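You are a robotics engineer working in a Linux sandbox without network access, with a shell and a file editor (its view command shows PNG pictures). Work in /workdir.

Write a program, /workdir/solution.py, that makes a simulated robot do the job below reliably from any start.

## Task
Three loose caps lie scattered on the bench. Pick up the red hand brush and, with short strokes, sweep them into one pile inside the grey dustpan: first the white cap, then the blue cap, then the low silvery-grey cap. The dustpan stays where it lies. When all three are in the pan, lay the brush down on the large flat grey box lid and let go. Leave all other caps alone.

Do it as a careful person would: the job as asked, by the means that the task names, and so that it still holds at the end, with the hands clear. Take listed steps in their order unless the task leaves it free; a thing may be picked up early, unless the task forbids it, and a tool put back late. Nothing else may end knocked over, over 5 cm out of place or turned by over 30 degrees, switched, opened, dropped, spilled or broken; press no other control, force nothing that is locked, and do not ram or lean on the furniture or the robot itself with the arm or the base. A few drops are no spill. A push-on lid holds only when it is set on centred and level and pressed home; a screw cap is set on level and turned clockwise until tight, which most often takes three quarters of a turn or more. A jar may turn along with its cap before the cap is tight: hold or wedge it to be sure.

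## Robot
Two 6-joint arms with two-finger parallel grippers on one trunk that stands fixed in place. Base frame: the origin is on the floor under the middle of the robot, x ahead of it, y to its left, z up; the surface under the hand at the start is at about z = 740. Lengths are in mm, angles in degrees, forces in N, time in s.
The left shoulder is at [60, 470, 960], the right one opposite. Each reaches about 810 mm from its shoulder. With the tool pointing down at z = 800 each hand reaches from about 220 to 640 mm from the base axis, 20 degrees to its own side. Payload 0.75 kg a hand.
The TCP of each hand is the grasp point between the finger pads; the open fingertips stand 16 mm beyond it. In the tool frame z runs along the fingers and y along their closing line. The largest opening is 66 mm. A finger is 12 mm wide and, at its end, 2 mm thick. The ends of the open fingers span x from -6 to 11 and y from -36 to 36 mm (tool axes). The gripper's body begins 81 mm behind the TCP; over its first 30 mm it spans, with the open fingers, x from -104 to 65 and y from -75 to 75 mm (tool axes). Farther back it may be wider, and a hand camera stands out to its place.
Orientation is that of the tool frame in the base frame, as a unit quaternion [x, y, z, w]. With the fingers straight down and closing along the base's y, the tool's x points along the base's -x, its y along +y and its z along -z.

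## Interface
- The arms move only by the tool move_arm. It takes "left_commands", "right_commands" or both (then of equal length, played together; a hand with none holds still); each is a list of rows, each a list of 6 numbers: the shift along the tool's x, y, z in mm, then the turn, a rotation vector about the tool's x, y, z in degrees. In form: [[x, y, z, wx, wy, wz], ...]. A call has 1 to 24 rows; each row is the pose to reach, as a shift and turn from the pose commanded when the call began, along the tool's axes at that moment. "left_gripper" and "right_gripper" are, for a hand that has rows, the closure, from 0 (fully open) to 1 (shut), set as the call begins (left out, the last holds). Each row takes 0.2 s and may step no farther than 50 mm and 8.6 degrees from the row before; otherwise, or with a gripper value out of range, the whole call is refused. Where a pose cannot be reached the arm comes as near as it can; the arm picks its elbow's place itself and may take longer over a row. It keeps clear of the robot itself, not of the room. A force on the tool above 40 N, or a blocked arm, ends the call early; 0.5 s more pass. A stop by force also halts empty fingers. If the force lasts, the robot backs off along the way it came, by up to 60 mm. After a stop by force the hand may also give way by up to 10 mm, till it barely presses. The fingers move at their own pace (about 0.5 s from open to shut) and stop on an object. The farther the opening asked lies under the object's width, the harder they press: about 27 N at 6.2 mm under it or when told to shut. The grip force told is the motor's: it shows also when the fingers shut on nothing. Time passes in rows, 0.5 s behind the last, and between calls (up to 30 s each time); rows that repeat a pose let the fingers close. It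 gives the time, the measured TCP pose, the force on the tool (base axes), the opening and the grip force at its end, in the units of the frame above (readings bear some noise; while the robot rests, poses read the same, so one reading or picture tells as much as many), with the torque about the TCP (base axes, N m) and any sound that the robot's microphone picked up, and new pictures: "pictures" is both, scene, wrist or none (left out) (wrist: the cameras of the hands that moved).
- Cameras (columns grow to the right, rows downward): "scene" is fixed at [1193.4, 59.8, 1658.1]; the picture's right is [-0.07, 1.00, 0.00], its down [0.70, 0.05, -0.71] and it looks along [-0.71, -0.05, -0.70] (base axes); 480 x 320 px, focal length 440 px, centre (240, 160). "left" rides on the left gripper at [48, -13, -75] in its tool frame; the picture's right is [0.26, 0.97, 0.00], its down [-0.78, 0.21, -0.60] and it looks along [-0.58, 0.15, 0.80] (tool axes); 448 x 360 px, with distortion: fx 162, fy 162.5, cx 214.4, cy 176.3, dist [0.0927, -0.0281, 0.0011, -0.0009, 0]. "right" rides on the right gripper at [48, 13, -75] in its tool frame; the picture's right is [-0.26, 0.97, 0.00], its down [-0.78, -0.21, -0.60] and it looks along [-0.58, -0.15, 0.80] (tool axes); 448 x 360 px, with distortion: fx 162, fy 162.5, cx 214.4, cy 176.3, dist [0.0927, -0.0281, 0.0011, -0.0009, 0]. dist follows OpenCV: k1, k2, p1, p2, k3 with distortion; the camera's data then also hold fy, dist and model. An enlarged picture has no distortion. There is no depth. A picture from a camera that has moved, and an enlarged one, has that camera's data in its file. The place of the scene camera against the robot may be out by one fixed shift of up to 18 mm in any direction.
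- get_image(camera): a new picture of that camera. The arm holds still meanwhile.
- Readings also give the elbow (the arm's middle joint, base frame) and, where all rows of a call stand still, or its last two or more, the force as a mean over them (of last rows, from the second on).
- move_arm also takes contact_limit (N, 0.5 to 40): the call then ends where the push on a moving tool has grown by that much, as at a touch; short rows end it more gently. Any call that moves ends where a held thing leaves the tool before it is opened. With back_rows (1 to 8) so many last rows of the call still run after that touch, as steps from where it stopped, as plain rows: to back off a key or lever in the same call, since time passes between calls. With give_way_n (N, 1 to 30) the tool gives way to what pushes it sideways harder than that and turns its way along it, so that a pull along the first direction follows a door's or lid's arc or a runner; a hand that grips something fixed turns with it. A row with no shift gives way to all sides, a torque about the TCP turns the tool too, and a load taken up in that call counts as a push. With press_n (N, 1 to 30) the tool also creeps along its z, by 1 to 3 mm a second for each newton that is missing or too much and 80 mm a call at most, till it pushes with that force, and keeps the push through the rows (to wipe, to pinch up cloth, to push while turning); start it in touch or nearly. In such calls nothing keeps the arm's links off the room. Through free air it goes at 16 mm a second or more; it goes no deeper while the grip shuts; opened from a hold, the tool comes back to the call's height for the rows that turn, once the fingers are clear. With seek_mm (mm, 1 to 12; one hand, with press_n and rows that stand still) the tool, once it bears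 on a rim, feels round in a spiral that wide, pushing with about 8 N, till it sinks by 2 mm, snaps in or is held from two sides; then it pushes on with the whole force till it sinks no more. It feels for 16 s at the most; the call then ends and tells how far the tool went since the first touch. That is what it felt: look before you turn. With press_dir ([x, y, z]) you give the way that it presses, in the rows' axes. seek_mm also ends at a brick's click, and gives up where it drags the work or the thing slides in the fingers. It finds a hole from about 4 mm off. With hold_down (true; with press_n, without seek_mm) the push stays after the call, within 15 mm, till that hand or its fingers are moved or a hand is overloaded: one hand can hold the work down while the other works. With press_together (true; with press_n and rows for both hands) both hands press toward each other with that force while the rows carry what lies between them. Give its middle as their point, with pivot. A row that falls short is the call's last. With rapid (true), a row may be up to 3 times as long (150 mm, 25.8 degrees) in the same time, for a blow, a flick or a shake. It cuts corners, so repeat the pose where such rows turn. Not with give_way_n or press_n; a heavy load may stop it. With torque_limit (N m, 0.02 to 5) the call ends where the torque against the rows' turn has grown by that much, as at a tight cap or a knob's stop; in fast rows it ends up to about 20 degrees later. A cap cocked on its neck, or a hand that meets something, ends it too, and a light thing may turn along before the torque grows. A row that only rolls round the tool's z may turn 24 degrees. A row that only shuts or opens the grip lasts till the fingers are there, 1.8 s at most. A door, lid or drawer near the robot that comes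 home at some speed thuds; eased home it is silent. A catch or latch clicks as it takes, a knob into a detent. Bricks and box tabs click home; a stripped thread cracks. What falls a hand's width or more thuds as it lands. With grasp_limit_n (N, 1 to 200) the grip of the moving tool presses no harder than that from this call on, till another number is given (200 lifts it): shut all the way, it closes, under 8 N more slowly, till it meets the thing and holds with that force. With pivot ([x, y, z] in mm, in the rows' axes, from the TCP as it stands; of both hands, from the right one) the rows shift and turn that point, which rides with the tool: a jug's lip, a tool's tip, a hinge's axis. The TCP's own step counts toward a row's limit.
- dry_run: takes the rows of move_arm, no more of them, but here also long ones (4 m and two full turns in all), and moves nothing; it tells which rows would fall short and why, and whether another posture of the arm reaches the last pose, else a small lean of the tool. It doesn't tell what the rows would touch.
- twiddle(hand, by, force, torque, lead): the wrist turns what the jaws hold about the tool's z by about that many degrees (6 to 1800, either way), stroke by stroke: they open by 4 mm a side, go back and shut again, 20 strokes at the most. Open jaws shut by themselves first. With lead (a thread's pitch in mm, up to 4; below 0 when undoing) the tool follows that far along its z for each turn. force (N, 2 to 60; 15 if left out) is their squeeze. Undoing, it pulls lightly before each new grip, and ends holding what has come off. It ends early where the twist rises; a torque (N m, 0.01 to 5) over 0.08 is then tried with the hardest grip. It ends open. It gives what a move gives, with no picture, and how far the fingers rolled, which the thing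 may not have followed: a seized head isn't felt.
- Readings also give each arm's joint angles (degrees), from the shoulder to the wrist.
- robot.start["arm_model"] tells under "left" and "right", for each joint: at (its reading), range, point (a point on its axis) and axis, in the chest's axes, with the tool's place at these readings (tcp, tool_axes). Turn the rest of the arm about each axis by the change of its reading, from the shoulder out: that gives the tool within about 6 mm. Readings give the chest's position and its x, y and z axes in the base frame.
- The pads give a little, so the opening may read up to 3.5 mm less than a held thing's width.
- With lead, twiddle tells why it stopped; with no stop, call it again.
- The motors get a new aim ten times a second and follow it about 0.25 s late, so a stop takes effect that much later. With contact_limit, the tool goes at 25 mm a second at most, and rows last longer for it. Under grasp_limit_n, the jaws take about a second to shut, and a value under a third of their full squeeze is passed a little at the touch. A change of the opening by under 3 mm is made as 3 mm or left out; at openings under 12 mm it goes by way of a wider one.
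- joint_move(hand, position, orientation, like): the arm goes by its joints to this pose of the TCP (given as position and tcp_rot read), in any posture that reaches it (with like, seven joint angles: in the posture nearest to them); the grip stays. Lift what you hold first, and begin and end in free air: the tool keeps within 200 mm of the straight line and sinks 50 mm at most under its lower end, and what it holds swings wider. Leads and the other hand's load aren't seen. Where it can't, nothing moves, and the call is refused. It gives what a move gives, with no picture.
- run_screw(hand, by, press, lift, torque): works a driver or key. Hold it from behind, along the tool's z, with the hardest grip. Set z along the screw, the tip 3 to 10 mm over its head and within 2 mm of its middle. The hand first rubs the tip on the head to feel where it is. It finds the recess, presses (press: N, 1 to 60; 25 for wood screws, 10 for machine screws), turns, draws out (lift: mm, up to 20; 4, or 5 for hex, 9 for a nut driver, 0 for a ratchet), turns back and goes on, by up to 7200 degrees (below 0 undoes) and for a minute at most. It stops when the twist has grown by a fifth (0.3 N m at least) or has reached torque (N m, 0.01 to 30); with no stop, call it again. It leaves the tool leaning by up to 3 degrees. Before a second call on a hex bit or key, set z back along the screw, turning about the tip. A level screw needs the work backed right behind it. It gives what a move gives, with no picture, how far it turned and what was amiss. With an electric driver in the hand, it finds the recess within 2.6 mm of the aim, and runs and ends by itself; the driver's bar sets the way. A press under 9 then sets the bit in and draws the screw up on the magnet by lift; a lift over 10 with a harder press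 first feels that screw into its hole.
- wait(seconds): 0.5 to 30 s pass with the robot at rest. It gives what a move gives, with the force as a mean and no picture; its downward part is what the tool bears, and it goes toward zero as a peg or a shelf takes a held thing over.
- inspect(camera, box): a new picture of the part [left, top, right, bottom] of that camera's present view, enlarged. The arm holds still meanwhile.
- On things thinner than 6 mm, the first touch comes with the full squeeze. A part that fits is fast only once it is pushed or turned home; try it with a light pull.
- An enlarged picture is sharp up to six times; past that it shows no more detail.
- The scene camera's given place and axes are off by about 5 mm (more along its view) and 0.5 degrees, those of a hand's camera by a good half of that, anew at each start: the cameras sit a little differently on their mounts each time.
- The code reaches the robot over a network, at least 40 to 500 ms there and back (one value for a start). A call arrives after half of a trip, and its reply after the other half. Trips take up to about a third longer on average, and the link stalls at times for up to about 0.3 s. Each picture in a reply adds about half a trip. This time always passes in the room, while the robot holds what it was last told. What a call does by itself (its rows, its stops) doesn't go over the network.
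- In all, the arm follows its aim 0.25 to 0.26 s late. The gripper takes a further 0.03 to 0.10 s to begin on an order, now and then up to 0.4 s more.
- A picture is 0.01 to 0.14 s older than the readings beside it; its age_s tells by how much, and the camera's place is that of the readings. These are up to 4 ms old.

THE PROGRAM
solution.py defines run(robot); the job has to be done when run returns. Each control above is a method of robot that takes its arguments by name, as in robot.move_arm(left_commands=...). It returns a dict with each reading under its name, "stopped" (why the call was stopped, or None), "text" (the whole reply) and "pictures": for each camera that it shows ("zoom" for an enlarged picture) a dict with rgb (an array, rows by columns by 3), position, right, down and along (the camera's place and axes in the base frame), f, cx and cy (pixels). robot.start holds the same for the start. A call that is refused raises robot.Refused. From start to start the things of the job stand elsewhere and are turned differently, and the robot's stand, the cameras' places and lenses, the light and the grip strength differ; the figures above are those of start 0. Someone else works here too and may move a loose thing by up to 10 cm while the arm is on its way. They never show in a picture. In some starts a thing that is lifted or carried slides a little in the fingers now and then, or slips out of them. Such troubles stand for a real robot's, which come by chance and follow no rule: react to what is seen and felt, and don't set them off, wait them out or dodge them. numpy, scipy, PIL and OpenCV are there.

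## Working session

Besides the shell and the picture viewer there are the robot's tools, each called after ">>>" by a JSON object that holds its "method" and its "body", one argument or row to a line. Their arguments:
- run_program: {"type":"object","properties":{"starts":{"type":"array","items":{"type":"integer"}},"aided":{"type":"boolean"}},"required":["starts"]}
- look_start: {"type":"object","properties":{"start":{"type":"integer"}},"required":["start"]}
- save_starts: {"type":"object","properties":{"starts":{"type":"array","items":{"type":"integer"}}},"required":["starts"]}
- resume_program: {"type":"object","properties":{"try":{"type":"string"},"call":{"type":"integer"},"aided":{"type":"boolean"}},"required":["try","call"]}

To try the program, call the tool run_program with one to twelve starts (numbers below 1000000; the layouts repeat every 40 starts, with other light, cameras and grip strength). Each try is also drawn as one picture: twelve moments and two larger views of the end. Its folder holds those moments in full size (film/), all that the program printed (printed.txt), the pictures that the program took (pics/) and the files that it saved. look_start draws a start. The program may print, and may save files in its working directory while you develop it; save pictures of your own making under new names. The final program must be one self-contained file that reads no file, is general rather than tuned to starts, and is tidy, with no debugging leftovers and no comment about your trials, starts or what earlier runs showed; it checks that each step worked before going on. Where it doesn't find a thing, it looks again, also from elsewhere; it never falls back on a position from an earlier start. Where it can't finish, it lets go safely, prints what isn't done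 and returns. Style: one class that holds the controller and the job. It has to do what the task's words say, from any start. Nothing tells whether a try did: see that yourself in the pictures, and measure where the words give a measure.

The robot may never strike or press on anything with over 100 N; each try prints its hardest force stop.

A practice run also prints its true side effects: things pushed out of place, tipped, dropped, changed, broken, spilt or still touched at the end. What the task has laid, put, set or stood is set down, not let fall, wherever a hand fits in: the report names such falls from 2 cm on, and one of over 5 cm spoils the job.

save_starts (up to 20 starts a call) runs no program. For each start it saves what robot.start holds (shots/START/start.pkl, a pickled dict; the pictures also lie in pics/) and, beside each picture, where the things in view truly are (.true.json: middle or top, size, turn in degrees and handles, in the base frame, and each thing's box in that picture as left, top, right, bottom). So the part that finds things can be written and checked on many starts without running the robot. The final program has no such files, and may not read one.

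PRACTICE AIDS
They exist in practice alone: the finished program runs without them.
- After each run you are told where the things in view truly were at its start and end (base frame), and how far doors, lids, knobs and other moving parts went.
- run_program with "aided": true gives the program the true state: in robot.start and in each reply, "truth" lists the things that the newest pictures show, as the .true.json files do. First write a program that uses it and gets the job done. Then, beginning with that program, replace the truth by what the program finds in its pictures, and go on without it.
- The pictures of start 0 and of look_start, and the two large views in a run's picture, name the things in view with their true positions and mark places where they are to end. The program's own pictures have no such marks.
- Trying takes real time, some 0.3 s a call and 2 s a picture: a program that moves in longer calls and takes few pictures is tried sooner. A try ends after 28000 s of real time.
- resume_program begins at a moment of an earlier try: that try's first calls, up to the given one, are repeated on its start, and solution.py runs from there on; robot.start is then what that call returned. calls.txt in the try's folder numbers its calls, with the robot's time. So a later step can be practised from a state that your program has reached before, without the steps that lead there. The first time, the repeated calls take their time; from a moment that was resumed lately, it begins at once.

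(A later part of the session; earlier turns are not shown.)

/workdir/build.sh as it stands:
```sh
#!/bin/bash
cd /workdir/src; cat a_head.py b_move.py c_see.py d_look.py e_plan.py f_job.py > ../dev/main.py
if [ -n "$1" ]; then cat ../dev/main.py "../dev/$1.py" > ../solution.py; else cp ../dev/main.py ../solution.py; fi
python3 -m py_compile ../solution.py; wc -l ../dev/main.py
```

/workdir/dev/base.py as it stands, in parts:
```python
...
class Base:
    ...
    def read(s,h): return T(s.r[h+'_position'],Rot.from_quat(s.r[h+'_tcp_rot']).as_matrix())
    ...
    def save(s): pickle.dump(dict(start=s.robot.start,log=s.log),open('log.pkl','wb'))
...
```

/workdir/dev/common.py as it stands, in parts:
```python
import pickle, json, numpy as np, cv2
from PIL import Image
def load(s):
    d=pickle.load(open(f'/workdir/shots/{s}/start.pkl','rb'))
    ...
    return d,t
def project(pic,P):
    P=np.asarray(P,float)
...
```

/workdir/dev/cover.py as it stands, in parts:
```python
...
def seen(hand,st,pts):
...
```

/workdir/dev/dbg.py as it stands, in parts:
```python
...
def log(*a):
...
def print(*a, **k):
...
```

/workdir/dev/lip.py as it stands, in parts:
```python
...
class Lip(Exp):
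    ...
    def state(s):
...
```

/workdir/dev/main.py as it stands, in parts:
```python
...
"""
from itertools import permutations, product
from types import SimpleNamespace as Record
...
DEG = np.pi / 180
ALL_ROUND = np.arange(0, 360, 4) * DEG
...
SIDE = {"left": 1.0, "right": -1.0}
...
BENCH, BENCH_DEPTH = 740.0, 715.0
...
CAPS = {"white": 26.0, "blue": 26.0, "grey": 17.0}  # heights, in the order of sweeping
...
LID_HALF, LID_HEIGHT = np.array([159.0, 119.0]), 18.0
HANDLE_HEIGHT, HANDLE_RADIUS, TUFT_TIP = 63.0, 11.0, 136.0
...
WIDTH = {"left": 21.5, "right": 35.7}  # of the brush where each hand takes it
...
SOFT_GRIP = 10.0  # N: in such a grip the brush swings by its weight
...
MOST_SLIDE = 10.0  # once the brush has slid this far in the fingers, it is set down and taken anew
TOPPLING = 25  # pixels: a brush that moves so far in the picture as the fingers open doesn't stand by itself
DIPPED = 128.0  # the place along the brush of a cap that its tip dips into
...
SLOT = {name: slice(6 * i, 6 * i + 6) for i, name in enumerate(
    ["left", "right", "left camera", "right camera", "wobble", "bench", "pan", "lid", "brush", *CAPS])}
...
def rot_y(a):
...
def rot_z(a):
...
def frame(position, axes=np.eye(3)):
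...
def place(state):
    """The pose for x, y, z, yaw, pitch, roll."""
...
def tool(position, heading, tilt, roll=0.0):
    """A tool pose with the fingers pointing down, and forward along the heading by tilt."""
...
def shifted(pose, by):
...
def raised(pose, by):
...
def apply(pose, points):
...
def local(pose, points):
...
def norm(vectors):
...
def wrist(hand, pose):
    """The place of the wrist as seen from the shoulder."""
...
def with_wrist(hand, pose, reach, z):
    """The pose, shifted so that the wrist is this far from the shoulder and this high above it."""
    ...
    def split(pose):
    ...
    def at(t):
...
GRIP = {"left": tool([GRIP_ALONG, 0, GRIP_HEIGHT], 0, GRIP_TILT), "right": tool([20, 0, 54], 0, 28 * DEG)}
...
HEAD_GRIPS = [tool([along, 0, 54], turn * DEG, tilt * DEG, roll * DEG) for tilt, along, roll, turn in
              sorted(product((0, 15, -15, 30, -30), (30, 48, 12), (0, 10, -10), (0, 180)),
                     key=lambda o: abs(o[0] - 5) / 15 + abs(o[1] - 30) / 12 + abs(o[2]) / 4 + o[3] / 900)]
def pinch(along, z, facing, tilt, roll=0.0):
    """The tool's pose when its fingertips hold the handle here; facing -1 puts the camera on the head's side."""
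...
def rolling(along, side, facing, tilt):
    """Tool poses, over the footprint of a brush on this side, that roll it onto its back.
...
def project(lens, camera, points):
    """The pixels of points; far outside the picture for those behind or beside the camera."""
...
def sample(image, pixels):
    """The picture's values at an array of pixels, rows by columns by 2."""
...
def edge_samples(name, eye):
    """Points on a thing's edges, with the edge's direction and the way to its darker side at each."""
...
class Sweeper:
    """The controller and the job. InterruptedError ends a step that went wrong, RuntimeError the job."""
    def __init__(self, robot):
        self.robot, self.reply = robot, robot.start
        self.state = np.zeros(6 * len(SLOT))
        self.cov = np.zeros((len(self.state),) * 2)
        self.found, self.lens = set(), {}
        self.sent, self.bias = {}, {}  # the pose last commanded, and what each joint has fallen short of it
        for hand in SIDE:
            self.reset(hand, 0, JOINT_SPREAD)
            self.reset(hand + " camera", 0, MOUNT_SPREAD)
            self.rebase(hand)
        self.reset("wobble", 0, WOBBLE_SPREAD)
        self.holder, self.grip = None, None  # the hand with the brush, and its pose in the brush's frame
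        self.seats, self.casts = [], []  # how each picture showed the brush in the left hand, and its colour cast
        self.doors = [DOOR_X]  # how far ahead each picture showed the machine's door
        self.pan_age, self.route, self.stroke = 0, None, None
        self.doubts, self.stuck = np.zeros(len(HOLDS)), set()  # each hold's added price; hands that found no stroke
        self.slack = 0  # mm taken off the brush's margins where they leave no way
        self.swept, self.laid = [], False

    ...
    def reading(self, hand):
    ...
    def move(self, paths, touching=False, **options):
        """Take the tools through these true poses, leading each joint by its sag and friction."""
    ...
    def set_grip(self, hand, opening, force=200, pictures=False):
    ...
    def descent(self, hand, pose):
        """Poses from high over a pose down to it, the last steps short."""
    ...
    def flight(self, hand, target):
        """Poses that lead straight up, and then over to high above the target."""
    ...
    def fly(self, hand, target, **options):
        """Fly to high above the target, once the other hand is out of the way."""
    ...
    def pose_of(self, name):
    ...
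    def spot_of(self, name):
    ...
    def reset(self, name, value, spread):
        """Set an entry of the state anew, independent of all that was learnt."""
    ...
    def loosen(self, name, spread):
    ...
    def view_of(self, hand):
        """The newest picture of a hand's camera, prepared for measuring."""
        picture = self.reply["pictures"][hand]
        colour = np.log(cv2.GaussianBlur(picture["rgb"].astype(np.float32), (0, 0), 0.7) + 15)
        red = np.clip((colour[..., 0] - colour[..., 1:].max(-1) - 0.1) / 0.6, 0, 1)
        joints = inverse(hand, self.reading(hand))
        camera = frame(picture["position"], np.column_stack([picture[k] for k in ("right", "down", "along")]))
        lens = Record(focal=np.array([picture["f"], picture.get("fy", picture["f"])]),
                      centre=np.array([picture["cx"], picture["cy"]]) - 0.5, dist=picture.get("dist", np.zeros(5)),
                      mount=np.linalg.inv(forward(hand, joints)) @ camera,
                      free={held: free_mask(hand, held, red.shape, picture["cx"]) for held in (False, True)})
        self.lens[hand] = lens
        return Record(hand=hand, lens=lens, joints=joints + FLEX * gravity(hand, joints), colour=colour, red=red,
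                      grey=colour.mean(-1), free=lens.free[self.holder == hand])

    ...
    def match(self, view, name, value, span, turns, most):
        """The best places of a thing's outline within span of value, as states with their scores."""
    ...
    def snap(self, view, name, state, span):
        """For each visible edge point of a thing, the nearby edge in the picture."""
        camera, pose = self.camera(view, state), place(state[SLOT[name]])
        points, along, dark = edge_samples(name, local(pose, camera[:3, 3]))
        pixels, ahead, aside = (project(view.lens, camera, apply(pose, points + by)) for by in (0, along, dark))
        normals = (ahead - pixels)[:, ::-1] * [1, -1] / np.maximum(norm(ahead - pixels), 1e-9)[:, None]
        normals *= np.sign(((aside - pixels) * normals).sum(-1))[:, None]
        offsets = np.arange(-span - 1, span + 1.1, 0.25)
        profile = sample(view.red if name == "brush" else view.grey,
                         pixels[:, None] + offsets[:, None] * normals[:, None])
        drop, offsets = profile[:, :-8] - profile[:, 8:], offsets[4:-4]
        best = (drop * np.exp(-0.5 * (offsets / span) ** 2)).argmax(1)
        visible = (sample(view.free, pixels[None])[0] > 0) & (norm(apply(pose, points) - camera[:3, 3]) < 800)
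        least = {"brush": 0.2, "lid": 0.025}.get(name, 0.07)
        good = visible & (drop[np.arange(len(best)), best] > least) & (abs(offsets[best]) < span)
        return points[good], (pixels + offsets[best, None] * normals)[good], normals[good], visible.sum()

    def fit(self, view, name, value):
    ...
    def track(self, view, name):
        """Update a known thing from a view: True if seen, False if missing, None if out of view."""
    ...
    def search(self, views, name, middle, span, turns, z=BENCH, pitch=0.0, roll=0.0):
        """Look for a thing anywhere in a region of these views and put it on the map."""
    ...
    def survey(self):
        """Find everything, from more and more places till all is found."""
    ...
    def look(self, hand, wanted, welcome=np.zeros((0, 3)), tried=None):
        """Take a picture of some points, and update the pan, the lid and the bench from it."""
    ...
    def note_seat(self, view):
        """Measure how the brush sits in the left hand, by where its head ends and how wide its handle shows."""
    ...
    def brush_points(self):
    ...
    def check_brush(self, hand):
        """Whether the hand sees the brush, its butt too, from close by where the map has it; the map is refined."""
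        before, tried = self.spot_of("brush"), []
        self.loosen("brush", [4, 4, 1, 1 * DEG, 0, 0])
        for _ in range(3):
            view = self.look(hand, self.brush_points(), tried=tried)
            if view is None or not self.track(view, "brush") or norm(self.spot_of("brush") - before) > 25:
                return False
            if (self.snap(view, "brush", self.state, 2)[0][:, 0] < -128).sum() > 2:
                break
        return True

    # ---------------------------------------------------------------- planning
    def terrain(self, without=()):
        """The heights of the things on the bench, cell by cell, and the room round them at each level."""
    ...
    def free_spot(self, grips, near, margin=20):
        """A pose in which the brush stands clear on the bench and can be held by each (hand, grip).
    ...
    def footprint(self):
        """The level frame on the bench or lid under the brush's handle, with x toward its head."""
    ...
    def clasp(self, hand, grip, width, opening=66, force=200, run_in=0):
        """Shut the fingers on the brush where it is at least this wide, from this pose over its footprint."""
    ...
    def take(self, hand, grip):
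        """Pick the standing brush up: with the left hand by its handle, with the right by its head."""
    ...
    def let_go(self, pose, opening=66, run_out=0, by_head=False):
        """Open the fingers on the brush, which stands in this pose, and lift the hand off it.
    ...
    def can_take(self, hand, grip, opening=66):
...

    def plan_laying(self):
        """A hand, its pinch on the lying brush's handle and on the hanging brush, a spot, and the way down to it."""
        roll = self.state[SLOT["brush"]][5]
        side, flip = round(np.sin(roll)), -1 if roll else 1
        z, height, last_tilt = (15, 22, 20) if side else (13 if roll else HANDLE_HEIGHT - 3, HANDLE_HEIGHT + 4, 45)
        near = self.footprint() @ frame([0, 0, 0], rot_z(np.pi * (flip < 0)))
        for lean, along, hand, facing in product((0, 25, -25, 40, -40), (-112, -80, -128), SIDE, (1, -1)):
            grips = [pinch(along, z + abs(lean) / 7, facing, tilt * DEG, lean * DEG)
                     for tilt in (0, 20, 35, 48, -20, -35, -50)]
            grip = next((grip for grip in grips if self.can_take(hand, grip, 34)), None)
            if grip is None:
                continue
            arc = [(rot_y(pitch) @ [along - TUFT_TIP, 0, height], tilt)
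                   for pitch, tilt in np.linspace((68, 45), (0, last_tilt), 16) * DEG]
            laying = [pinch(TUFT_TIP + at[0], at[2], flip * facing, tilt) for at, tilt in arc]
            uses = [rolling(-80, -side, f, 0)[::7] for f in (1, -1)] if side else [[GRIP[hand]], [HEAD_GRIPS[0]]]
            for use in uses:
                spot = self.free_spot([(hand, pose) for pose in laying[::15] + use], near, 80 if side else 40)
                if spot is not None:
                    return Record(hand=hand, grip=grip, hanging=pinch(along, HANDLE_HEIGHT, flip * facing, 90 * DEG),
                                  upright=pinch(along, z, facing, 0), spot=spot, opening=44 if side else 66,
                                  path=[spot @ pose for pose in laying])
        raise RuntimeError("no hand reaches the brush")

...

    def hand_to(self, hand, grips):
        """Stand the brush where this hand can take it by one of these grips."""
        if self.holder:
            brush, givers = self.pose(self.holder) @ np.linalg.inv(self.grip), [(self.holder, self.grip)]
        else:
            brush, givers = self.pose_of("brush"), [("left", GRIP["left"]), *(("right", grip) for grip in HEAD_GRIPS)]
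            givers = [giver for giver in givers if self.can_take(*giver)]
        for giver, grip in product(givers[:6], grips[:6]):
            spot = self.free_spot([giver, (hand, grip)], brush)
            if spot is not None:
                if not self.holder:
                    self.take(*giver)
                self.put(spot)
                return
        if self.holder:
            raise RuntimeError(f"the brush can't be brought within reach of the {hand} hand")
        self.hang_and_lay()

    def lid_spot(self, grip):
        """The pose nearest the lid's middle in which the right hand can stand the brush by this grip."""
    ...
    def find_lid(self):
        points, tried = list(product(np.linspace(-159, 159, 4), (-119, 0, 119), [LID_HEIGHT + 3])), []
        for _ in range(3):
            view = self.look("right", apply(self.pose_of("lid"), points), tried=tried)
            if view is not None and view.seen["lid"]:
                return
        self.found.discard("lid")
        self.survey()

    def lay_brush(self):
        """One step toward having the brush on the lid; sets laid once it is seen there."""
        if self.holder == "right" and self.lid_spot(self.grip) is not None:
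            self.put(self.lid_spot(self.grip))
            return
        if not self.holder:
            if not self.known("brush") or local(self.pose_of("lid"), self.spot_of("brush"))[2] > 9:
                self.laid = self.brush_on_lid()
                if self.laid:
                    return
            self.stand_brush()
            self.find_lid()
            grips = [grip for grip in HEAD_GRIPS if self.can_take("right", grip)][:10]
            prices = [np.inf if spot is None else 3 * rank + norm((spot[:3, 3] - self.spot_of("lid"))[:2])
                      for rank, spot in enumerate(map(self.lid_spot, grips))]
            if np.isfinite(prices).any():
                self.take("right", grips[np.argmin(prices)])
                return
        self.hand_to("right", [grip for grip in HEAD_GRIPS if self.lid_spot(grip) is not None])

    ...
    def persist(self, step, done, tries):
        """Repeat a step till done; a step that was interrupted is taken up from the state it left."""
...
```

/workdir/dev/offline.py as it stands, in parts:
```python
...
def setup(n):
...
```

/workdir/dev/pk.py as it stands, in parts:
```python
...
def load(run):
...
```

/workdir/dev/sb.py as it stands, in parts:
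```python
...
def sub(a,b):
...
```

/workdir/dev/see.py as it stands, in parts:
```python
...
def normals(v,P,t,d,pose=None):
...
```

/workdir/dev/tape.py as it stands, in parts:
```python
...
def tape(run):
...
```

View /workdir/pics/z.png

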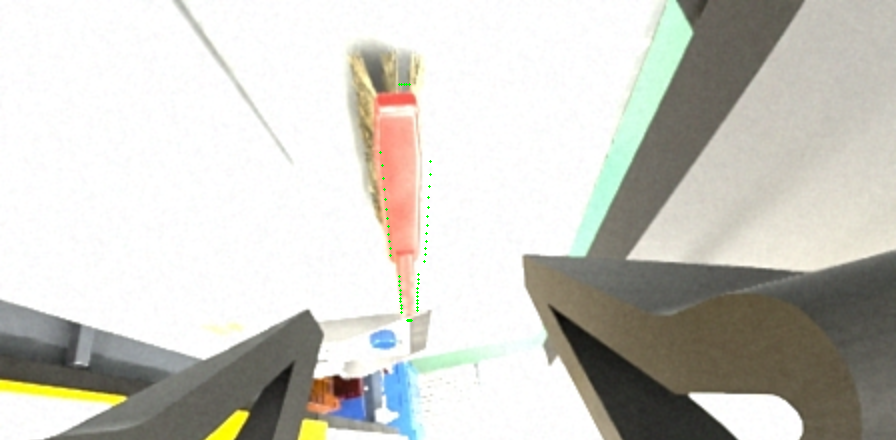

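```bash
cd /workdir/dev && cat >> t1025.py <<'E'
st=s.state.copy(); st[SLOT['brush']]=moved=s.match(v,'brush',val,(110,110),np.arange(-7,8)*3*DEG,1)[0][0]
camera,pose=s.camera(v,st),place(moved); points,along,dark=edge_samples('brush',local(pose,camera[:3,3]))
px,ah=(project(v.lens,camera,apply(pose,points+by)) for by in (0,along)); n=(ah-px)[:,::-1]*[1,-1]/norm(ah-px)[:,None]
pr=sample(v.red,px[:,None]+np.arange(-6,6.1,.25)[:,None]*n[:,None]); np.set_printoptions(precision=2)
print('max red',pr.max(1)); print('drop',abs(pr[:,:-8]-pr[:,8:]).max(1))
from offline import setup
s=setup(25); s.state[SLOT['brush']]=[348,-37,BENCH,-89*DEG,0,0]; land=s.terrain(CAPS); s.terrain=lambda *a:land
for lid in ((590,-190),(585,-195),(580,-200)):
    s.state[SLOT['lid']][:2]=lid; t=time.time()
    print(lid,'take',[i for i,g in enumerate(HEAD_GRIPS) if s.can_take('right',g)][:14],'lid',[i for i,g in enumerate(HEAD_GRIPS) if s.lid_spot(g) is not None][:8],time.time()-t)
E
sed -i '1a import time' t1025.py; OMP_NUM_THREADS=1 python3 t1025.py | tail -8
cat > ../solution.py <<'E'
import numpy as np
def run(robot):
    s=robot.start
    print({k:s[k] for k in s if k.startswith('left_')}, s.get('stopped'))
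    r=robot.get_image(camera='left'); r2=robot.get_image(camera='scene')
    print([t for t in r.get('truth',[])+r2.get('truth',[]) if 'brush' in t['name']])
E
```

```text
   [394.5  -8.9 740.3   4.5   0.    0. ] 12.3 False -8.899999999999999 54 0.7156854806264333
max red [0.1  0.14 0.17 0.15 0.18 0.25 0.23 0.2  0.23 0.25 0.1  0.15 0.17 0.16 0.2  0.26 0.22 0.2  0.24 0.24 0.69 0.52 0.48 0.56 0.6  0.58 0.59 0.48 0.56 0.63 0.65 0.65 0.21 0.34 0.52 0.32 0.29 0.35 0.43 0.43 0.37 0.24 0.24
 0.28 0.1  0.07 0.04 0.02 0.   1.   1.   1.   1.   1.  ]
drop [0.1  0.1  0.1  0.13 0.12 0.2  0.17 0.11 0.19 0.24 0.1  0.15 0.17 0.15 0.19 0.2  0.19 0.17 0.18 0.18 0.39 0.37 0.42 0.43 0.35 0.32 0.26 0.22 0.26 0.24 0.29 0.27 0.16 0.18 0.26 0.19 0.19 0.2  0.26 0.28 0.26 0.19 0.19
 0.21 0.05 0.05 0.03 0.02 0.   0.66 0.68 0.66 0.61 0.57]
(590, -190) take [0, 1, 2, 3, 4, 5, 6, 7, 8, 9, 10, 11, 12, 13] lid [0, 1, 2, 3, 4, 5, 6, 7] 2.1031055450439453
(585, -195) take [0, 1, 2, 3, 4, 5, 6, 7, 8, 9, 10, 11, 12, 13] lid [0, 1, 2, 3, 4, 5, 6, 7] 1.9544687271118164
(580, -200) take [0, 1, 2, 3, 4, 5, 6, 7, 8, 9, 10, 11, 12, 13] lid [0, 1, 2, 3, 4, 5, 6, 7] 1.8829965591430664
```

>>> {"method": "resume_program", "body": {
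  "try": "runs/092_start1030",
  "call": 230,
  "aided": true
}}

```text
start 1030: the program ran to its end; ended at 608 s after 2 calls; force stops 1, the hardest at 55 N; side effects: hand brush is still touched; picture: runs/094_start1030/film.png
truly, at the start (base frame, mm): hand brush middle [266.0, -277.0, 779.0], turned 71.0 degrees; ribbed cap middle [556.0, -84.0, 753.0], turned 59.0 degrees; dustpan middle [611.0, 285.0, 772.0], turned 121.0 degrees; ribbed cap middle [380.0, 3.0, 753.0], turned 20.0 degrees; short-shot cap middle [320.0, 110.0, 748.0], turned 33.0 degrees; packing box lid middle [561.0, -350.0, 749.0], turned -90.0 degrees; left bench drawer middle [333.0, 150.0, 616.0], slid to 0.0 (shut 0.0, open 360.0)
truly, at the end (base frame, mm): hand brush middle [432.0, 328.0, 996.0], turned -128.0 degrees; ribbed cap middle [599.0, 325.0, 757.0], turned 70.0 degrees; dustpan middle [613.0, 283.0, 772.0], turned 122.0 degrees; ribbed cap middle [325.0, 428.0, 753.0], turned 48.0 degrees; short-shot cap middle [320.0, 110.0, 748.0], turned 33.0 degrees; packing box lid middle [561.0, -350.0, 749.0], turned -90.0 degrees; marker pen middle [490.0, -650.0, 749.0], turned -70.0 degrees; sponge middle [590.0, -640.0, 756.0]
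truly, parts that move: left bench drawer slides from 0 (shut) to 360 (open) mm: 0 at the start, 0 to 0 on the way, 0 at the end; mould cleaner spray button slides from 0 (shut) to 3 (open) mm: -0 at the start, -0 to -0 on the way, -0 at the end
{'left_position': [422.0, 360.0, 1065.0], 'left_tcp_rot': [0.731, 0.681, 0.014, -0.026], 'left_wrist_force': [16.4, -5.7, 2.8], 'left_moment': [0.19, -0.02, 0.01], 'left_gripper_width': 20.4, 'left_gripper_force': 30.9, 'left_joint angles': [18.4, 4.9, 0.0, 83.1, -2.9, 93.9, -75.9], 'left_elbow': [141.1, 443.0, 1254.1]} None
[{'name': 'hand brush', 'centre': [432.0, 328.0, 996.0], 'size': [284.0, 36.0, 78.0], 'yaw': -128.0, 'tilt': 82, 'foot_top_z': [850.0, 1143.0], 'handles': [[422.0, 348.0, 1082.0]]}, {'name': 'hand brush', 'centre': [432.0, 328.0, 996.0], 'size': [284.0, 36.0, 78.0], 'yaw': -128.0, 'tilt': 82, 'foot_top_z': [850.0, 1143.0], 'handles': [[422.0, 348.0, 1082.0]]}]
```

>>> {"method": "resume_program", "body": {
  "try": "runs/092_start1030",
  "call": 229,
  "aided": true
}}

```text
start 1030: the program ran to its end; ended at 602 s after 2 calls; force stops 1, the hardest at 55 N; side effects: hand brush is still touched; picture: runs/095_start1030/film.png
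truly, at the start (base frame, mm): hand brush middle [266.0, -277.0, 779.0], turned 71.0 degrees; ribbed cap middle [556.0, -84.0, 753.0], turned 59.0 degrees; dustpan middle [611.0, 285.0, 772.0], turned 121.0 degrees; ribbed cap middle [380.0, 3.0, 753.0], turned 20.0 degrees; short-shot cap middle [320.0, 110.0, 748.0], turned 33.0 degrees; packing box lid middle [561.0, -350.0, 749.0], turned -90.0 degrees; left bench drawer middle [333.0, 150.0, 616.0], slid to 0.0 (shut 0.0, open 360.0)
truly, at the end (base frame, mm): hand brush middle [489.0, 83.0, 872.0], turned -16.0 degrees; ribbed cap middle [599.0, 325.0, 757.0], turned 70.0 degrees; dustpan middle [613.0, 283.0, 772.0], turned 122.0 degrees; ribbed cap middle [325.0, 428.0, 753.0], turned 48.0 degrees; short-shot cap middle [320.0, 110.0, 748.0], turned 33.0 degrees; packing box lid middle [561.0, -350.0, 749.0], turned -90.0 degrees; marker pen middle [490.0, -650.0, 749.0], turned -70.0 degrees; sponge middle [590.0, -640.0, 756.0]
truly, parts that move: left bench drawer slides from 0 (shut) to 360 (open) mm: 0 at the start, 0 to 0 on the way, 0 at the end; mould cleaner spray button slides from 0 (shut) to 3 (open) mm: -0 at the start, -0 to -0 on the way, -0 at the end
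{'left_position': [476.9, 104.6, 938.8], 'left_tcp_rot': [0.898, -0.275, 0.333, 0.085], 'left_wrist_force': [-6.5, 8.4, -3.1], 'left_moment': [-0.48, -0.36, -0.09], 'left_gripper_width': 20.6, 'left_gripper_force': 30.9, 'left_joint angles': [44.2, 19.8, 0.0, 96.0, -19.1, 25.9, -155.6], 'left_elbow': [173.1, 360.0, 1222.1]} stopped in row 18 (left hand): the force on the tool passed its limit at 55 N (the readings are from after the stop); the commanded pose is now the measured one
[{'name': 'hand brush', 'centre': [489.0, 83.0, 872.0], 'size': [284.0, 36.0, 78.0], 'yaw': -16.0, 'tilt': 83, 'foot_top_z': [734.0, 1009.0], 'handles': [[460.0, 116.0, 948.0]]}, {'name': 'hand brush', 'centre': [489.0, 83.0, 872.0], 'size': [284.0, 36.0, 78.0], 'yaw': -16.0, 'tilt': 83, 'foot_top_z': [734.0, 1009.0], 'handles': [[460.0, 116.0, 948.0]]}]
```

```bash
cd /workdir && python3 - <<'E'
import json,glob,numpy as np
np.set_printoptions(precision=1,suppress=True)
fs=sorted(glob.glob('/workdir/runs/092_start1025/pics/*_*.json')); o=[]; last=None
print(json.load(open(fs[-1])).keys())
for f in fs:
    n=int(f.split('/')[-1][:3]); d=json.load(open(f)); p=np.array(d['position'])
    if n>255 and (last is None or np.linalg.norm(p[:2]-last[:2])>20): o.append(f"{n}{f.split('_')[-1][0]}{p.round().astype(int).tolist()}".replace(' ',''))
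    last=p
print(' '.join(o[:60]))
E
```

```text
dict_keys(['position', 'right', 'down', 'along', 'f', 'cx', 'cy', 'fy', 'dist', 'model', 'age_s'])
259l[410,275,1126] 265l[350,247,964] 271l[332,189,848] 279r[307,-403,1005] 280r[296,-217,1003] 283l[341,110,1047] 284l[260,-48,1030] 287r[303,-401,1005] 289r[523,-537,1002] 290r[398,-618,1077] 291l[319,325,1183] 291r[299,-289,1199] 292l[426,329,1141] 292r[374,-314,1158] 293l[403,107,1096] 293r[356,-426,1152] 294l[252,124,1184] 294r[376,-346,1054] 296l[304,165,1178] 296r[426,-357,1044] 297l[420,222,1042] 297r[351,-286,1155] 298l[372,325,1126] 298r[295,-514,1172] 299l[358,192,1132] 305l[331,188,967] 310l[336,92,848] 319r[446,-520,1082] 320r[465,-692,1002] 323l[271,28,1032] 329l[340,91,964] 342r[448,-533,1083] 343r[461,-712,1003] 346l[271,29,1028] 352l[341,90,965] 366r[449,-535,1082] 367r[463,-709,999] 369l[274,32,1026] 376l[337,89,965] 389r[447,-532,1088] 390r[463,-710,1002] 392l[272,28,1031] 399l[338,90,962] 411r[449,-532,1086] 412r[465,-708,1000] 415l[270,26,1028] 421l[338,93,962] 434r[446,-531,1081] 435r[464,-711,1000] 438l[272,26,1029] 444l[340,88,964] 457r[448,-532,1086] 458r[464,-712,1002] 461l[271,30,1026] 467l[335,85,965] 480r[445,-535,1084] 481r[462,-710,1000] 483l[269,27,1029] 490l[335,85,963] 503r[446,-531,1086]
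```

```bash
cd /workdir && python3 - <<'E'
from PIL import Image, ImageDraw
ids=['279_right','287_right','289_right','290_right','319_right','320_right']
out=Image.new('RGB',(448*3,260*2))
for i,n in enumerate(ids):
    im=Image.open(f'runs/092_start1025/pics/{n}.png').convert('RGB').crop((0,0,448,260)); ImageDraw.Draw(im).text((4,245),n,fill='yellow'); out.paste(im,(448*(i%3),260*(i//3)))
out.save('pics/z.png')
E
```

```text
(no output)
```

View /workdir/pics/z.png

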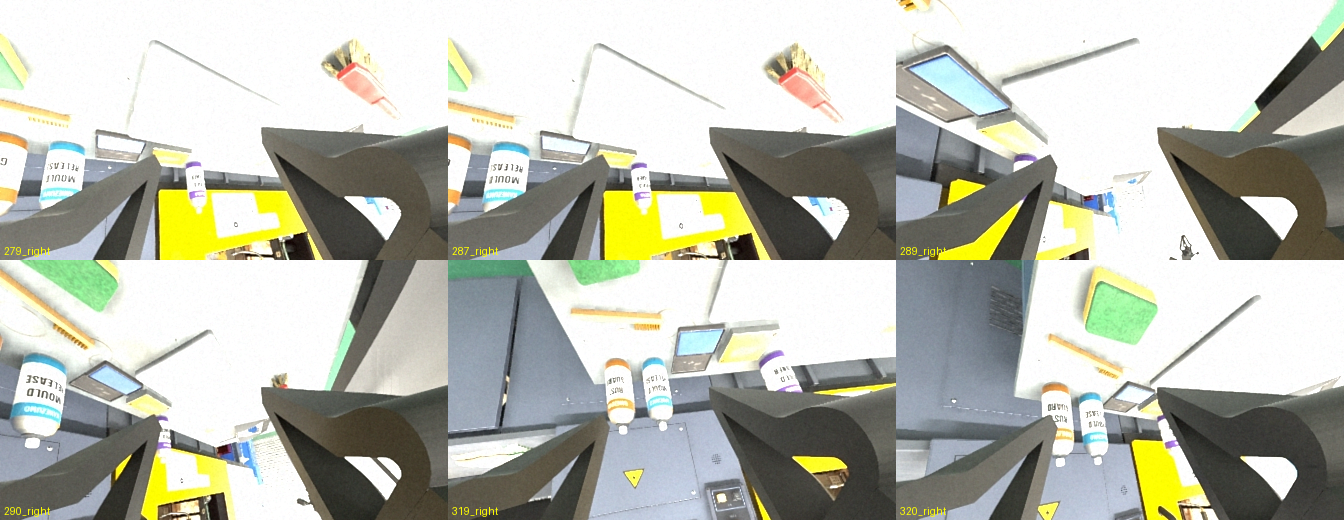

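```bash
cd /workdir && cat > dev/tlay.py <<'E'


np.set_printoptions(precision=1, suppress=True, linewidth=220)
def run(robot):
    s = Sweeper(robot); hand = "left"; along, facing = -80, -1
    s.holder, s.grip = hand, pinch(along, HANDLE_HEIGHT, facing, 90 * DEG)
    s.state[SLOT["pan"]] = [522, 428, BENCH, -58 * DEG, 0, 0]
    spot = frame([420, 140, BENCH], rot_z(-30 * DEG))
    arc = [(rot_y(pitch) @ [along - TUFT_TIP, 0, 22], tilt) for pitch, tilt in np.linspace((68, 45), (0, 20), 16) * DEG]
    base = [spot @ pinch(TUFT_TIP + at[0], at[2], facing, tilt) for at, tilt in arc]
    def show(tag):
        t = [t for t in s.reply.get("truth", []) if t["name"] == "hand brush"]; p = local(spot, s.reading(hand)[:3, 3]); o = ""
        if t:
            c, h = np.array(t[0]["centre"]), np.array(t[0]["handles"][0]); d = local(spot, h) - local(spot, c)
            o = f"centre {local(spot, c)} elev {np.degrees(np.arctan2(d[2], -d[0])):.0f} foot {t[0]['foot_top_z'][0]}"
        print(tag, p, "F", local(frame([0, 0, 0], spot[:3, :3]), s.reply["left_wrist_force"]), o)
    for lead in (0, 20):
        path = [shifted(base[0], k * (3 * spot[:3, 0] + [0, 0, 1])) for k in np.arange(lead, 0, -5)] + base
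        try:
            s.fly(hand, path[0]); s.move({hand: s.descent(hand, path[0])[:-1]}, touching=True, pictures=True); show("above")
            for i, pose in enumerate(path[:-10]):
                s.move({hand: [pose]}, touching=True, pictures=True); show(f"{lead} {i} z{pose[2, 3] - BENCH:.0f}")
        except InterruptedError as e:
            show("STOP " + str(e)[30:75])
        s.move({hand: s.flight(hand, raised(tool([422, 360, 1065], -90 * DEG, 0), 0) @ frame([0, 0, 0], rot_z(np.pi)))})
E
./build.sh tlay
```

```text
1815 ../dev/main.py
```

>>> {"method": "resume_program", "body": {
  "try": "runs/092_start1030",
  "call": 227,
  "aided": true
}}

```text
start 1030: the program ran to its end; ended at 653 s after 25 calls; force stops 0; side effects: hand brush is still touched; picture: runs/096_start1030/film.png
truly, at the start (base frame, mm): hand brush middle [266.0, -277.0, 779.0], turned 71.0 degrees; ribbed cap middle [556.0, -84.0, 753.0], turned 59.0 degrees; dustpan middle [611.0, 285.0, 772.0], turned 121.0 degrees; ribbed cap middle [380.0, 3.0, 753.0], turned 20.0 degrees; short-shot cap middle [320.0, 110.0, 748.0], turned 33.0 degrees; packing box lid middle [561.0, -350.0, 749.0], turned -90.0 degrees; left bench drawer middle [333.0, 150.0, 616.0], slid to 0.0 (shut 0.0, open 360.0)
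truly, at the end (base frame, mm): hand brush middle [410.0, 390.0, 995.0], turned 62.0 degrees; ribbed cap middle [599.0, 325.0, 757.0], turned 70.0 degrees; dustpan middle [613.0, 283.0, 772.0], turned 122.0 degrees; ribbed cap middle [325.0, 428.0, 753.0], turned 48.0 degrees; short-shot cap middle [320.0, 110.0, 748.0], turned 33.0 degrees; packing box lid middle [561.0, -350.0, 749.0], turned -90.0 degrees; marker pen middle [490.0, -650.0, 749.0], turned -70.0 degrees; sponge middle [590.0, -640.0, 756.0]
truly, parts that move: left bench drawer slides from 0 (shut) to 360 (open) mm: 0 at the start, 0 to 0 on the way, 0 at the end; mould cleaner spray button slides from 0 (shut) to 3 (open) mm: -0 at the start, -0 to -0 on the way, -0 at the end
above [ 73.2   0.9 221.4] F [ 2.2 -2.   4.4] centre [ 94.1 -15.  151. ] elev 60 foot 757.0
0 0 z213 [ 71.6   0.1 211.3] F [ 3.  -1.7  2.8] centre [ 92.4 -16.  141. ] elev 60 foot 747.0
0 1 z208 [ 56.9   2.9 205.4] F [16.9 -3.3 -5.7] centre [ 74.7 -13.4 135. ] elev 62 foot 739.0
0 2 z202 [ 42.5   3.6 206.1] F [16.6 -2.9 -2.5] centre [ 59.5 -13.  135. ] elev 62 foot 739.0
0 3 z194 [ 29.4   2.8 207. ] F [15.7 -3.6  3.6] centre [ 46.6 -14.7 136. ] elev 63 foot 739.0
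0 4 z185 [ 23.3   0.1 205.8] F [17.  -2.8 14.9] centre [ 40.  -17.3 135. ] elev 62 foot 738.0
0 5 z175 [ 13.2   0.6 203.9] F [20.1 -3.6 18.2] centre [ 32.  -17.3 134. ] elev 61 foot 738.0
above [134.7   0.9 242. ] F [ 3.6 -1.5  4.8] centre [157.4 -16.5 174. ] elev 59 foot 780.0
20 0 z233 [134.1   0.3 236. ] F [13.1 -3.2  1.2] centre [157.4 -16.5 168. ] elev 59 foot 775.0
20 1 z228 [120.8   0.4 223.7] F [21.3 -5.9 -3.1] centre [143.5 -16.5 156. ] elev 59 foot 763.0
20 2 z223 [104.3   0.1 222.4] F [20.8 -5.3 -3.8] centre [107.6 -16.4 148. ] elev 73 foot 744.0
20 3 z218 [ 87.4   0.2 217.1] F [19.4 -5.  -4.8] centre [ 90.6 -17.  142. ] elev 74 foot 739.0
20 4 z213 [ 74.3   0.7 216.5] F [19.5 -4.7 -2.7] centre [ 77.6 -16.4 142. ] elev 73 foot 739.0
20 5 z208 [ 58.5  -0.2 214.1] F [15.9 -2.9 -3.3] centre [ 65.6 -17.6 140. ] elev 71 foot 739.0
20 6 z202 [ 43.6   0.  211. ] F [14.5 -4.2 -0.1] centre [ 55.8 -18.6 138. ] elev 66 foot 739.0
20 7 z194 [ 31.3  -0.5 207.6] F [15.6 -2.9 -0.6] centre [ 47.7 -18.6 136. ] elev 63 foot 740.0
20 8 z185 [ 17.6   1.4 208.1] F [16.1 -2.6  6.6] centre [ 33.3 -17.7 137. ] elev 63 foot 740.0
20 9 z175 [  9.9  -1.  206.5] F [16.  -2.4 20.9] centre [ 26.3 -19.5 135. ] elev 63 foot 739.0
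```

```bash
cd /workdir && python3 - <<'E'
s=open('dev/tlay.py').read()
a=s.index('    arc = ['); b=s.index('    def show')
s=s[:a]+s[b:]
s=s.replace('''    for lead in (0, 20):
''','''    for first, lead in ((22, 10), (30, 10)):
        arc = [(rot_y(pitch) @ [along - TUFT_TIP, 0, 22], tilt) for pitch, tilt in np.linspace((68, first), (0, 20), 16) * DEG]
        base = [spot @ pinch(TUFT_TIP + at[0], at[2], facing, tilt) for at, tilt in arc]
''').replace("enumerate(path[:-10])","enumerate(path[:-7])").replace(' @ frame([0, 0, 0], rot_z(np.pi)))})',')})\n        break')
open('dev/tlay.py','w').write(s)
E
./build.sh tlay
```

```text
1815 ../dev/main.py
```

>>> {"method": "resume_program", "body": {
  "try": "runs/092_start1030",
  "call": 227,
  "aided": true
}}

```text
start 1030: the program ran to its end; ended at 615 s after 11 calls; force stops 1, the hardest at 40 N; side effects: hand brush is still touched; picture: runs/097_start1030/film.png
truly, at the start (base frame, mm): hand brush middle [266.0, -277.0, 779.0], turned 71.0 degrees; ribbed cap middle [556.0, -84.0, 753.0], turned 59.0 degrees; dustpan middle [611.0, 285.0, 772.0], turned 121.0 degrees; ribbed cap middle [380.0, 3.0, 753.0], turned 20.0 degrees; short-shot cap middle [320.0, 110.0, 748.0], turned 33.0 degrees; packing box lid middle [561.0, -350.0, 749.0], turned -90.0 degrees; left bench drawer middle [333.0, 150.0, 616.0], slid to 0.0 (shut 0.0, open 360.0)
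truly, at the end (base frame, mm): hand brush middle [440.0, 314.0, 1001.0], turned -103.0 degrees; ribbed cap middle [599.0, 325.0, 757.0], turned 70.0 degrees; dustpan middle [613.0, 283.0, 772.0], turned 122.0 degrees; ribbed cap middle [325.0, 428.0, 753.0], turned 48.0 degrees; short-shot cap middle [320.0, 110.0, 748.0], turned 33.0 degrees; packing box lid middle [561.0, -350.0, 749.0], turned -90.0 degrees; marker pen middle [490.0, -650.0, 749.0], turned -70.0 degrees; sponge middle [590.0, -640.0, 756.0]
truly, parts that move: left bench drawer slides from 0 (shut) to 360 (open) mm: 0 at the start, 0 to 0 on the way, 0 at the end
above [101.4   1.7 231.4] F [-2.1 -0.6  2.2] centre [ 93.  -19.1 158. ] elev 83 foot 753.0
10 0 z225 [104.    0.5 222.1] F [ 5.4 -0.5  3.5] centre [ 92.8 -22.7 149. ] elev 84 foot 745.0
10 1 z220 [ 89.5   2.5 215.5] F [25.4 -4.3  0.2] centre [ 78.2 -19.5 143. ] elev 84 foot 739.0
10 2 z215 [ 76.2   3.4 215.8] F [23.5 -3.9  1.3] centre [ 66.1 -18.4 143. ] elev 83 foot 739.0
10 3 z210 [ 61.1   3.2 216.2] F [21.3 -3.7  4.4] centre [ 51.3 -18.9 143. ] elev 83 foot 739.0
10 4 z203 [ 47.5   1.3 216.3] F [18.8 -3.8  6.1] centre [ 39.3 -20.  143. ] elev 81 foot 738.0
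10 5 z195 [ 34.5   3.  216.1] F [18.4 -1.4  9.8] centre [ 27.6 -19.8 143. ] elev 81 foot 739.0
10 6 z186 [ 24.    2.8 216. ] F [17.7 -2.3 16.1] centre [ 19.6 -19.9 143. ] elev 79 foot 739.0
STOP the force on the tool passed its limit at 40  [ 17.    3.  215.8] F [-10.1   2.3  -4.5] centre [ 13.7 -19.8 143. ] elev 78 foot 739.0
```

```bash
cd /workdir/dev && cp main.py main_090.py && cat sb.py && cat > ed.py <<'E'
from sb import sub
sub('from itertools import permutations, product', 'from itertools import islice, permutations, product')
sub('''TOPPLING = 25 ''', '''GLARE = np.log(240 + 15)  # from this level on, a picture is blown out
TOPPLING = 25 ''')
sub('''        red = np.clip((colour[..., 0] - colour[..., 1:].max(-1) - 0.1) / 0.6, 0, 1)
''', '''        gain = np.interp(colour[..., 0], (GLARE - 0.05, GLARE + 0.02), (1.67, 3.6))  # blown out, red looks pale
        red = np.clip(gain * (colour[..., 0] - colour[..., 1:].max(-1) - 0.1), 0, 1).astype(np.float32)
''')
sub('''        return points[good], (pixels + offsets[best, None] * normals)[good], normals[good], visible.sum()
''', '''        if name == "lid":  # it is about as light as the bench round it, so glare hides its edges
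            beside = project(view.lens, camera, apply(pose, points + np.array([-15, 45])[:, None, None] * dark))
            good &= np.subtract(*sample(view.grey, beside)) < 0.35
            visible &= good | (profile.min(1) < GLARE - 0.03)
        return points[good], (pixels + offsets[best, None] * normals)[good], normals[good], visible.sum()
''')
sub('''        self.slack = 0  # mm''', '''        self.blind = []  # places from which the brush wasn't made out since it last was
        self.slack = 0  # mm''')
sub('''        before, tried = self.spot_of("brush"), []
        self.loosen("brush", [4, 4, 1, 1 * DEG, 0, 0])
        for _ in range(3):
            view = self.look(hand, self.brush_points(), tried=tried)
            if view is None or not self.track(view, "brush") or norm(self.spot_of("brush") - before) > 25:
                return False
            if (self.snap(view, "brush", self.state, 2)[0][:, 0] < -128).sum() > 2:
                break
        return True
''', '''        before = self.spot_of("brush")
        self.loosen("brush", [4, 4, 1, 1 * DEG, 0, 0])
        for _ in range(3):
            view = self.look(hand, self.brush_points(), tried=self.blind)
            if view is None or not self.track(view, "brush") or norm(self.spot_of("brush") - before) > 25:
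                return False
            if (self.snap(view, "brush", self.state, 2)[0][:, 0] < -128).sum() > 2:
                break
        self.blind = []
        return True
''')
sub('''        points, tried = list(product(np.linspace(-159, 159, 4), (-119, 0, 119), [LID_HEIGHT + 3])), []
        for _ in range(3):
            view = self.look("right", apply(self.pose_of("lid"), points), tried=tried)
            if view is not None and view.seen["lid"]:
                return
        self.found.discard("lid")
        self.survey()
''', '''        points, views, tried = list(product(np.linspace(-159, 159, 4), (-119, 0, 119), [LID_HEIGHT + 3])), [], []
        for hand in ("right", "right", "right", "left", "left"):
            view = self.look(hand, apply(self.pose_of("lid"), points), tried=tried)
            if view is not None and view.seen["lid"]:
                return
            views += [view] if view is not None else []
        if not views or not self.search(views, "lid", self.spot_of("lid")[:2], (130, 130), ALL_ROUND[:45]):
            self.found.discard("lid")
            self.survey()
''')
sub('''            grips = [grip for grip in HEAD_GRIPS if self.can_take("right", grip)][:10]
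            prices = [np.inf if spot is None else 3 * rank + norm((spot[:3, 3] - self.spot_of("lid"))[:2])
                      for rank, spot in enumerate(map(self.lid_spot, grips))]
            if np.isfinite(prices).any():
                self.take("right", grips[np.argmin(prices)])
                return
''', '''            options = ((grip, self.lid_spot(grip)) for grip in HEAD_GRIPS if self.can_take("right", grip))
            options = list(islice(((grip, spot) for grip, spot in options if spot is not None), 10))
            if options:
                misses = [norm((spot[:3, 3] - self.spot_of("lid"))[:2]) for _, spot in options]
                self.take("right", options[np.argmin(misses + 3 * np.arange(len(options)))][0])
                return
''')
s=open('/workdir/src/f_job.py').read()
a=s.index('    def plan_laying'); b=s.index('    def hand_to')
s=s[:a]+'''    def way_down(self, hand, along, facing, flip):
        """A spot and a path on which to lay the hanging brush: as it lay before, or with flip -1 the other way up."""
        roll = self.state[SLOT["brush"]][5]
        side, standing = flip * round(np.sin(roll)), flip * np.cos(roll) > 0.5
        height, last_tilt = (HANDLE_HEIGHT + 4, 45) if standing else (22 if side else 17, 20)
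        arc = [(rot_y(pitch) @ [along - TUFT_TIP, 0, height], tilt)
               for pitch, tilt in np.linspace((68, 45), (0, last_tilt), 16) * DEG]
        laying = [pinch(TUFT_TIP + at[0], at[2], flip * facing, tilt) for at, tilt in arc]
        uses = [rolling(-80, side, f, 0)[::7] if side else [pinch(-112, 13, f, 0)] for f in (1, -1)]
        near = self.footprint() @ frame([0, 0, 0], rot_z(np.pi * (flip < 0)))
        for use in [[GRIP[hand]], [HEAD_GRIPS[0]]] if standing else uses:
            spot = self.free_spot([(hand, pose) for pose in laying[::15] + use], near, 80 if side else 40)
            if spot is not None:
                return [Record(hanging=pinch(along, HANDLE_HEIGHT, flip * facing, 90 * DEG), spot=spot,
                               opening=66 if standing else 44, path=[spot @ pose for pose in laying])]
        return []

    def plan_laying(self):
        """A hand, its pinch on the handle of the brush as it lies, and the ways to lay it down, the best first."""
        roll = self.state[SLOT["brush"]][5]
        z = 15 if round(np.sin(roll)) else 13 if roll else HANDLE_HEIGHT - 3
        for lean, along, hand, facing in product((0, 25, -25, 40, -40), (-112, -80, -128), SIDE, (1, -1)):
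            grips = [pinch(along, z + abs(lean) / 7, facing, tilt * DEG, lean * DEG)
                     for tilt in (0, 20, 35, 48, -20, -35, -50)]
            grip = next((grip for grip in grips if self.can_take(hand, grip, 34)), None)
            if grip is None:
                continue
            flips = roll and along < -100  # only a short butt swings through between the fingers
            ways = self.way_down(hand, along, facing, -1 if flips else 1)
            if ways:
                ways += self.way_down(hand, along, facing, 1) if flips else []
                return Record(hand=hand, grip=grip, upright=pinch(along, z, facing, 0), ways=ways)
        raise RuntimeError("no hand reaches the brush")

    def hang_and_lay(self):
        """Lift the brush by its handle, so that it hangs, and lay it down where there is room, off its back if it can.

        If it jams in the fingers, the other way is tried; at the last, only its tip is set down.
        """
        plan = self.plan_laying()
        hand, ways = plan.hand, (3 * plan.ways)[:3]
        ways.append(Record(**{**vars(ways[0]), "path": ways[0].path[:2]}))
        start = self.clasp(hand, plan.grip, WIDTH["left"], 44, SOFT_GRIP, run_in=25 * abs(plan.grip[2, 1]))
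        self.holder, upright = hand, self.footprint() @ plan.upright

        def carry():
            down = ways.pop(0)
            self.grip, reach = down.hanging, np.clip(norm(wrist(hand, start)), 380, 480)
            self.move({hand: self.flight(hand, with_wrist(hand, upright, reach, 0))})
            self.set_grip(hand, 0)
            self.fly(hand, down.path[0])
            self.move({hand: self.descent(hand, down.path[0]) + down.path}, touching=True)
            self.let_go(down.spot, down.opening)

        self.persist(carry, lambda: not self.holder, len(ways))
        self.found.discard("brush")

'''+s[b:]
open('/workdir/src/f_job.py','w').write(s)
E
PYTHONPATH=. python3 ed.py && cd .. && ./build.sh dbg && awk 'length>120' src/*.py
cd dev; cat > regr.py <<'E'
import sys,glob,os,pickle,collections,importlib
sys.path.insert(0,'/workdir/dev')
import main as N, main_090 as O, numpy as np
from tape import tape
np.set_printoptions(precision=1,suppress=True,linewidth=200)
def at(M,T,i):
    s=M.Sweeper(M.Record(start=T[0][2])); r=T[i][2]; s.reply=r; s.holder=r['holder']; s.grip=M.GRIP.get(s.holder); s.state=r['state'].copy()
    s.found=set(M.EDGES)|set(M.CAPS)
    for h in M.SIDE: s.reset(h,s.state[M.SLOT[h]].copy(),2*M.WOBBLE_SPREAD); s.reset(h+' camera',s.state[M.SLOT[h+' camera']].copy(),M.MOUNT_SPREAD/3)
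    for k in('lid','brush'): s.reset(k,s.state[M.SLOT[k]].copy(),[5,5,.5,.02,0,0])
    return s
C=collections.Counter(); ds=[]
for d in sorted(glob.glob('/workdir/runs/08[2-8]_*')+glob.glob('/workdir/runs/093_*'))[int(sys.argv[1])::2]:
    if not os.path.exists(d+'/tape.pkl'): continue
    T=tape(os.path.basename(d)); n=0; seatd=[]
    for i in range(9,len(T)):
        r=T[i][2]
        for h in r.get('pictures') or {}:
            if h not in N.SIDE: continue
            if r['holder']=='left'==h:
                if i%12: continue
                z=[]
                for M in(O,N): s=at(M,T,i); s.note_seat(s.view_of(h)); z.append(s.seats[-1][1])
                seatd.append(z[1]-z[0]); continue
            if r['holder'] or r[h+'_position'][2]<880 or n>14: continue
            n+=1
            for name in('lid','brush'):
                o=[]
                for M in(O,N): s=at(M,T,i); o.append((s.track(s.view_of(h),name),s.spot_of(name)))
                far=o[0][0] and o[1][0] and np.linalg.norm(o[0][1]-o[1][1])>3
                C[name,o[0][0],o[1][0],bool(far)]+=1
                if far or (o[0][0] and not o[1][0]): print(d[-8:],i,h,name,o[0][0],o[1][0],o[1][1]-o[0][1])
    if np.any(seatd): print(d[-8:],'slide change',np.array(seatd))
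print(sorted(C.items(),key=str))
E
(OMP_NUM_THREADS=1 python3 regr.py 0 > r0.txt 2>&1 & OMP_NUM_THREADS=1 python3 regr.py 1 > r1.txt 2>&1; wait); cat r0.txt r1.txt | cut -c1-420
```

```text
import glob
def sub(a,b):
    ps=[p for p in glob.glob('/workdir/src/*.py') if a in open(p).read()]; assert len(ps)==1,(a,ps)
    s=open(ps[0]).read(); assert s.count(a)==1; open(ps[0],'w').write(s.replace(a,b))
1836 ../dev/main.py
start672 21 right lid True False [32.9 75.9 -0. ]
start672 172 left lid True None [-1.5 -0.8 -0. ]
start717 110 left lid True False [ 1.8 -1.2 -0. ]
start717 slide change [ 0.  0. -9.  0.]
start741 153 left brush True True [1.3 2.7 0.3]
start743 165 right lid True False [-9.3 -3.2 -0. ]
start743 181 right lid True None [-0.3  0.6  0. ]
start748 9 right lid True None [0.7 0.6 0. ]
start804 slide change [ 0.  0.  0.  0.  0.  0.  0.  0.  0.  0.  0.  0.  0.  0.  0.  0.  0.  0.  0.  0.  0.  0.  0.  0.  0. -1.  0.  0.  0.]
tart1030 243 left lid True True [ 2.2 -2.1 -0. ]
[(('brush', False, False, False), 17), (('brush', None, None, False), 7), (('brush', True, True, False), 162), (('brush', True, True, True), 1), (('lid', None, None, False), 64), (('lid', True, False, False), 3), (('lid', True, None, False), 3), (('lid', True, True, False), 116), (('lid', True, True, True), 1)]
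start592 251 right lid True None [-3.6 -4.   0. ]
start677 slide change [ 0.  0.  0.  0.  0.  0.  0.  0.  0. -1.  0.  0.  0.]
start724 slide change [ 0.  0. -5.  0.  0.  0.  0.  0.]
start745 94 left brush True True [-0.2  3.2 -0.1]
[(('brush', False, False, False), 5), (('brush', False, True, False), 1), (('brush', None, None, False), 4), (('brush', None, True, False), 2), (('brush', True, True, False), 141), (('brush', True, True, True), 1), (('lid', None, None, False), 41), (('lid', True, None, False), 1), (('lid', True, True, False), 112)]
```

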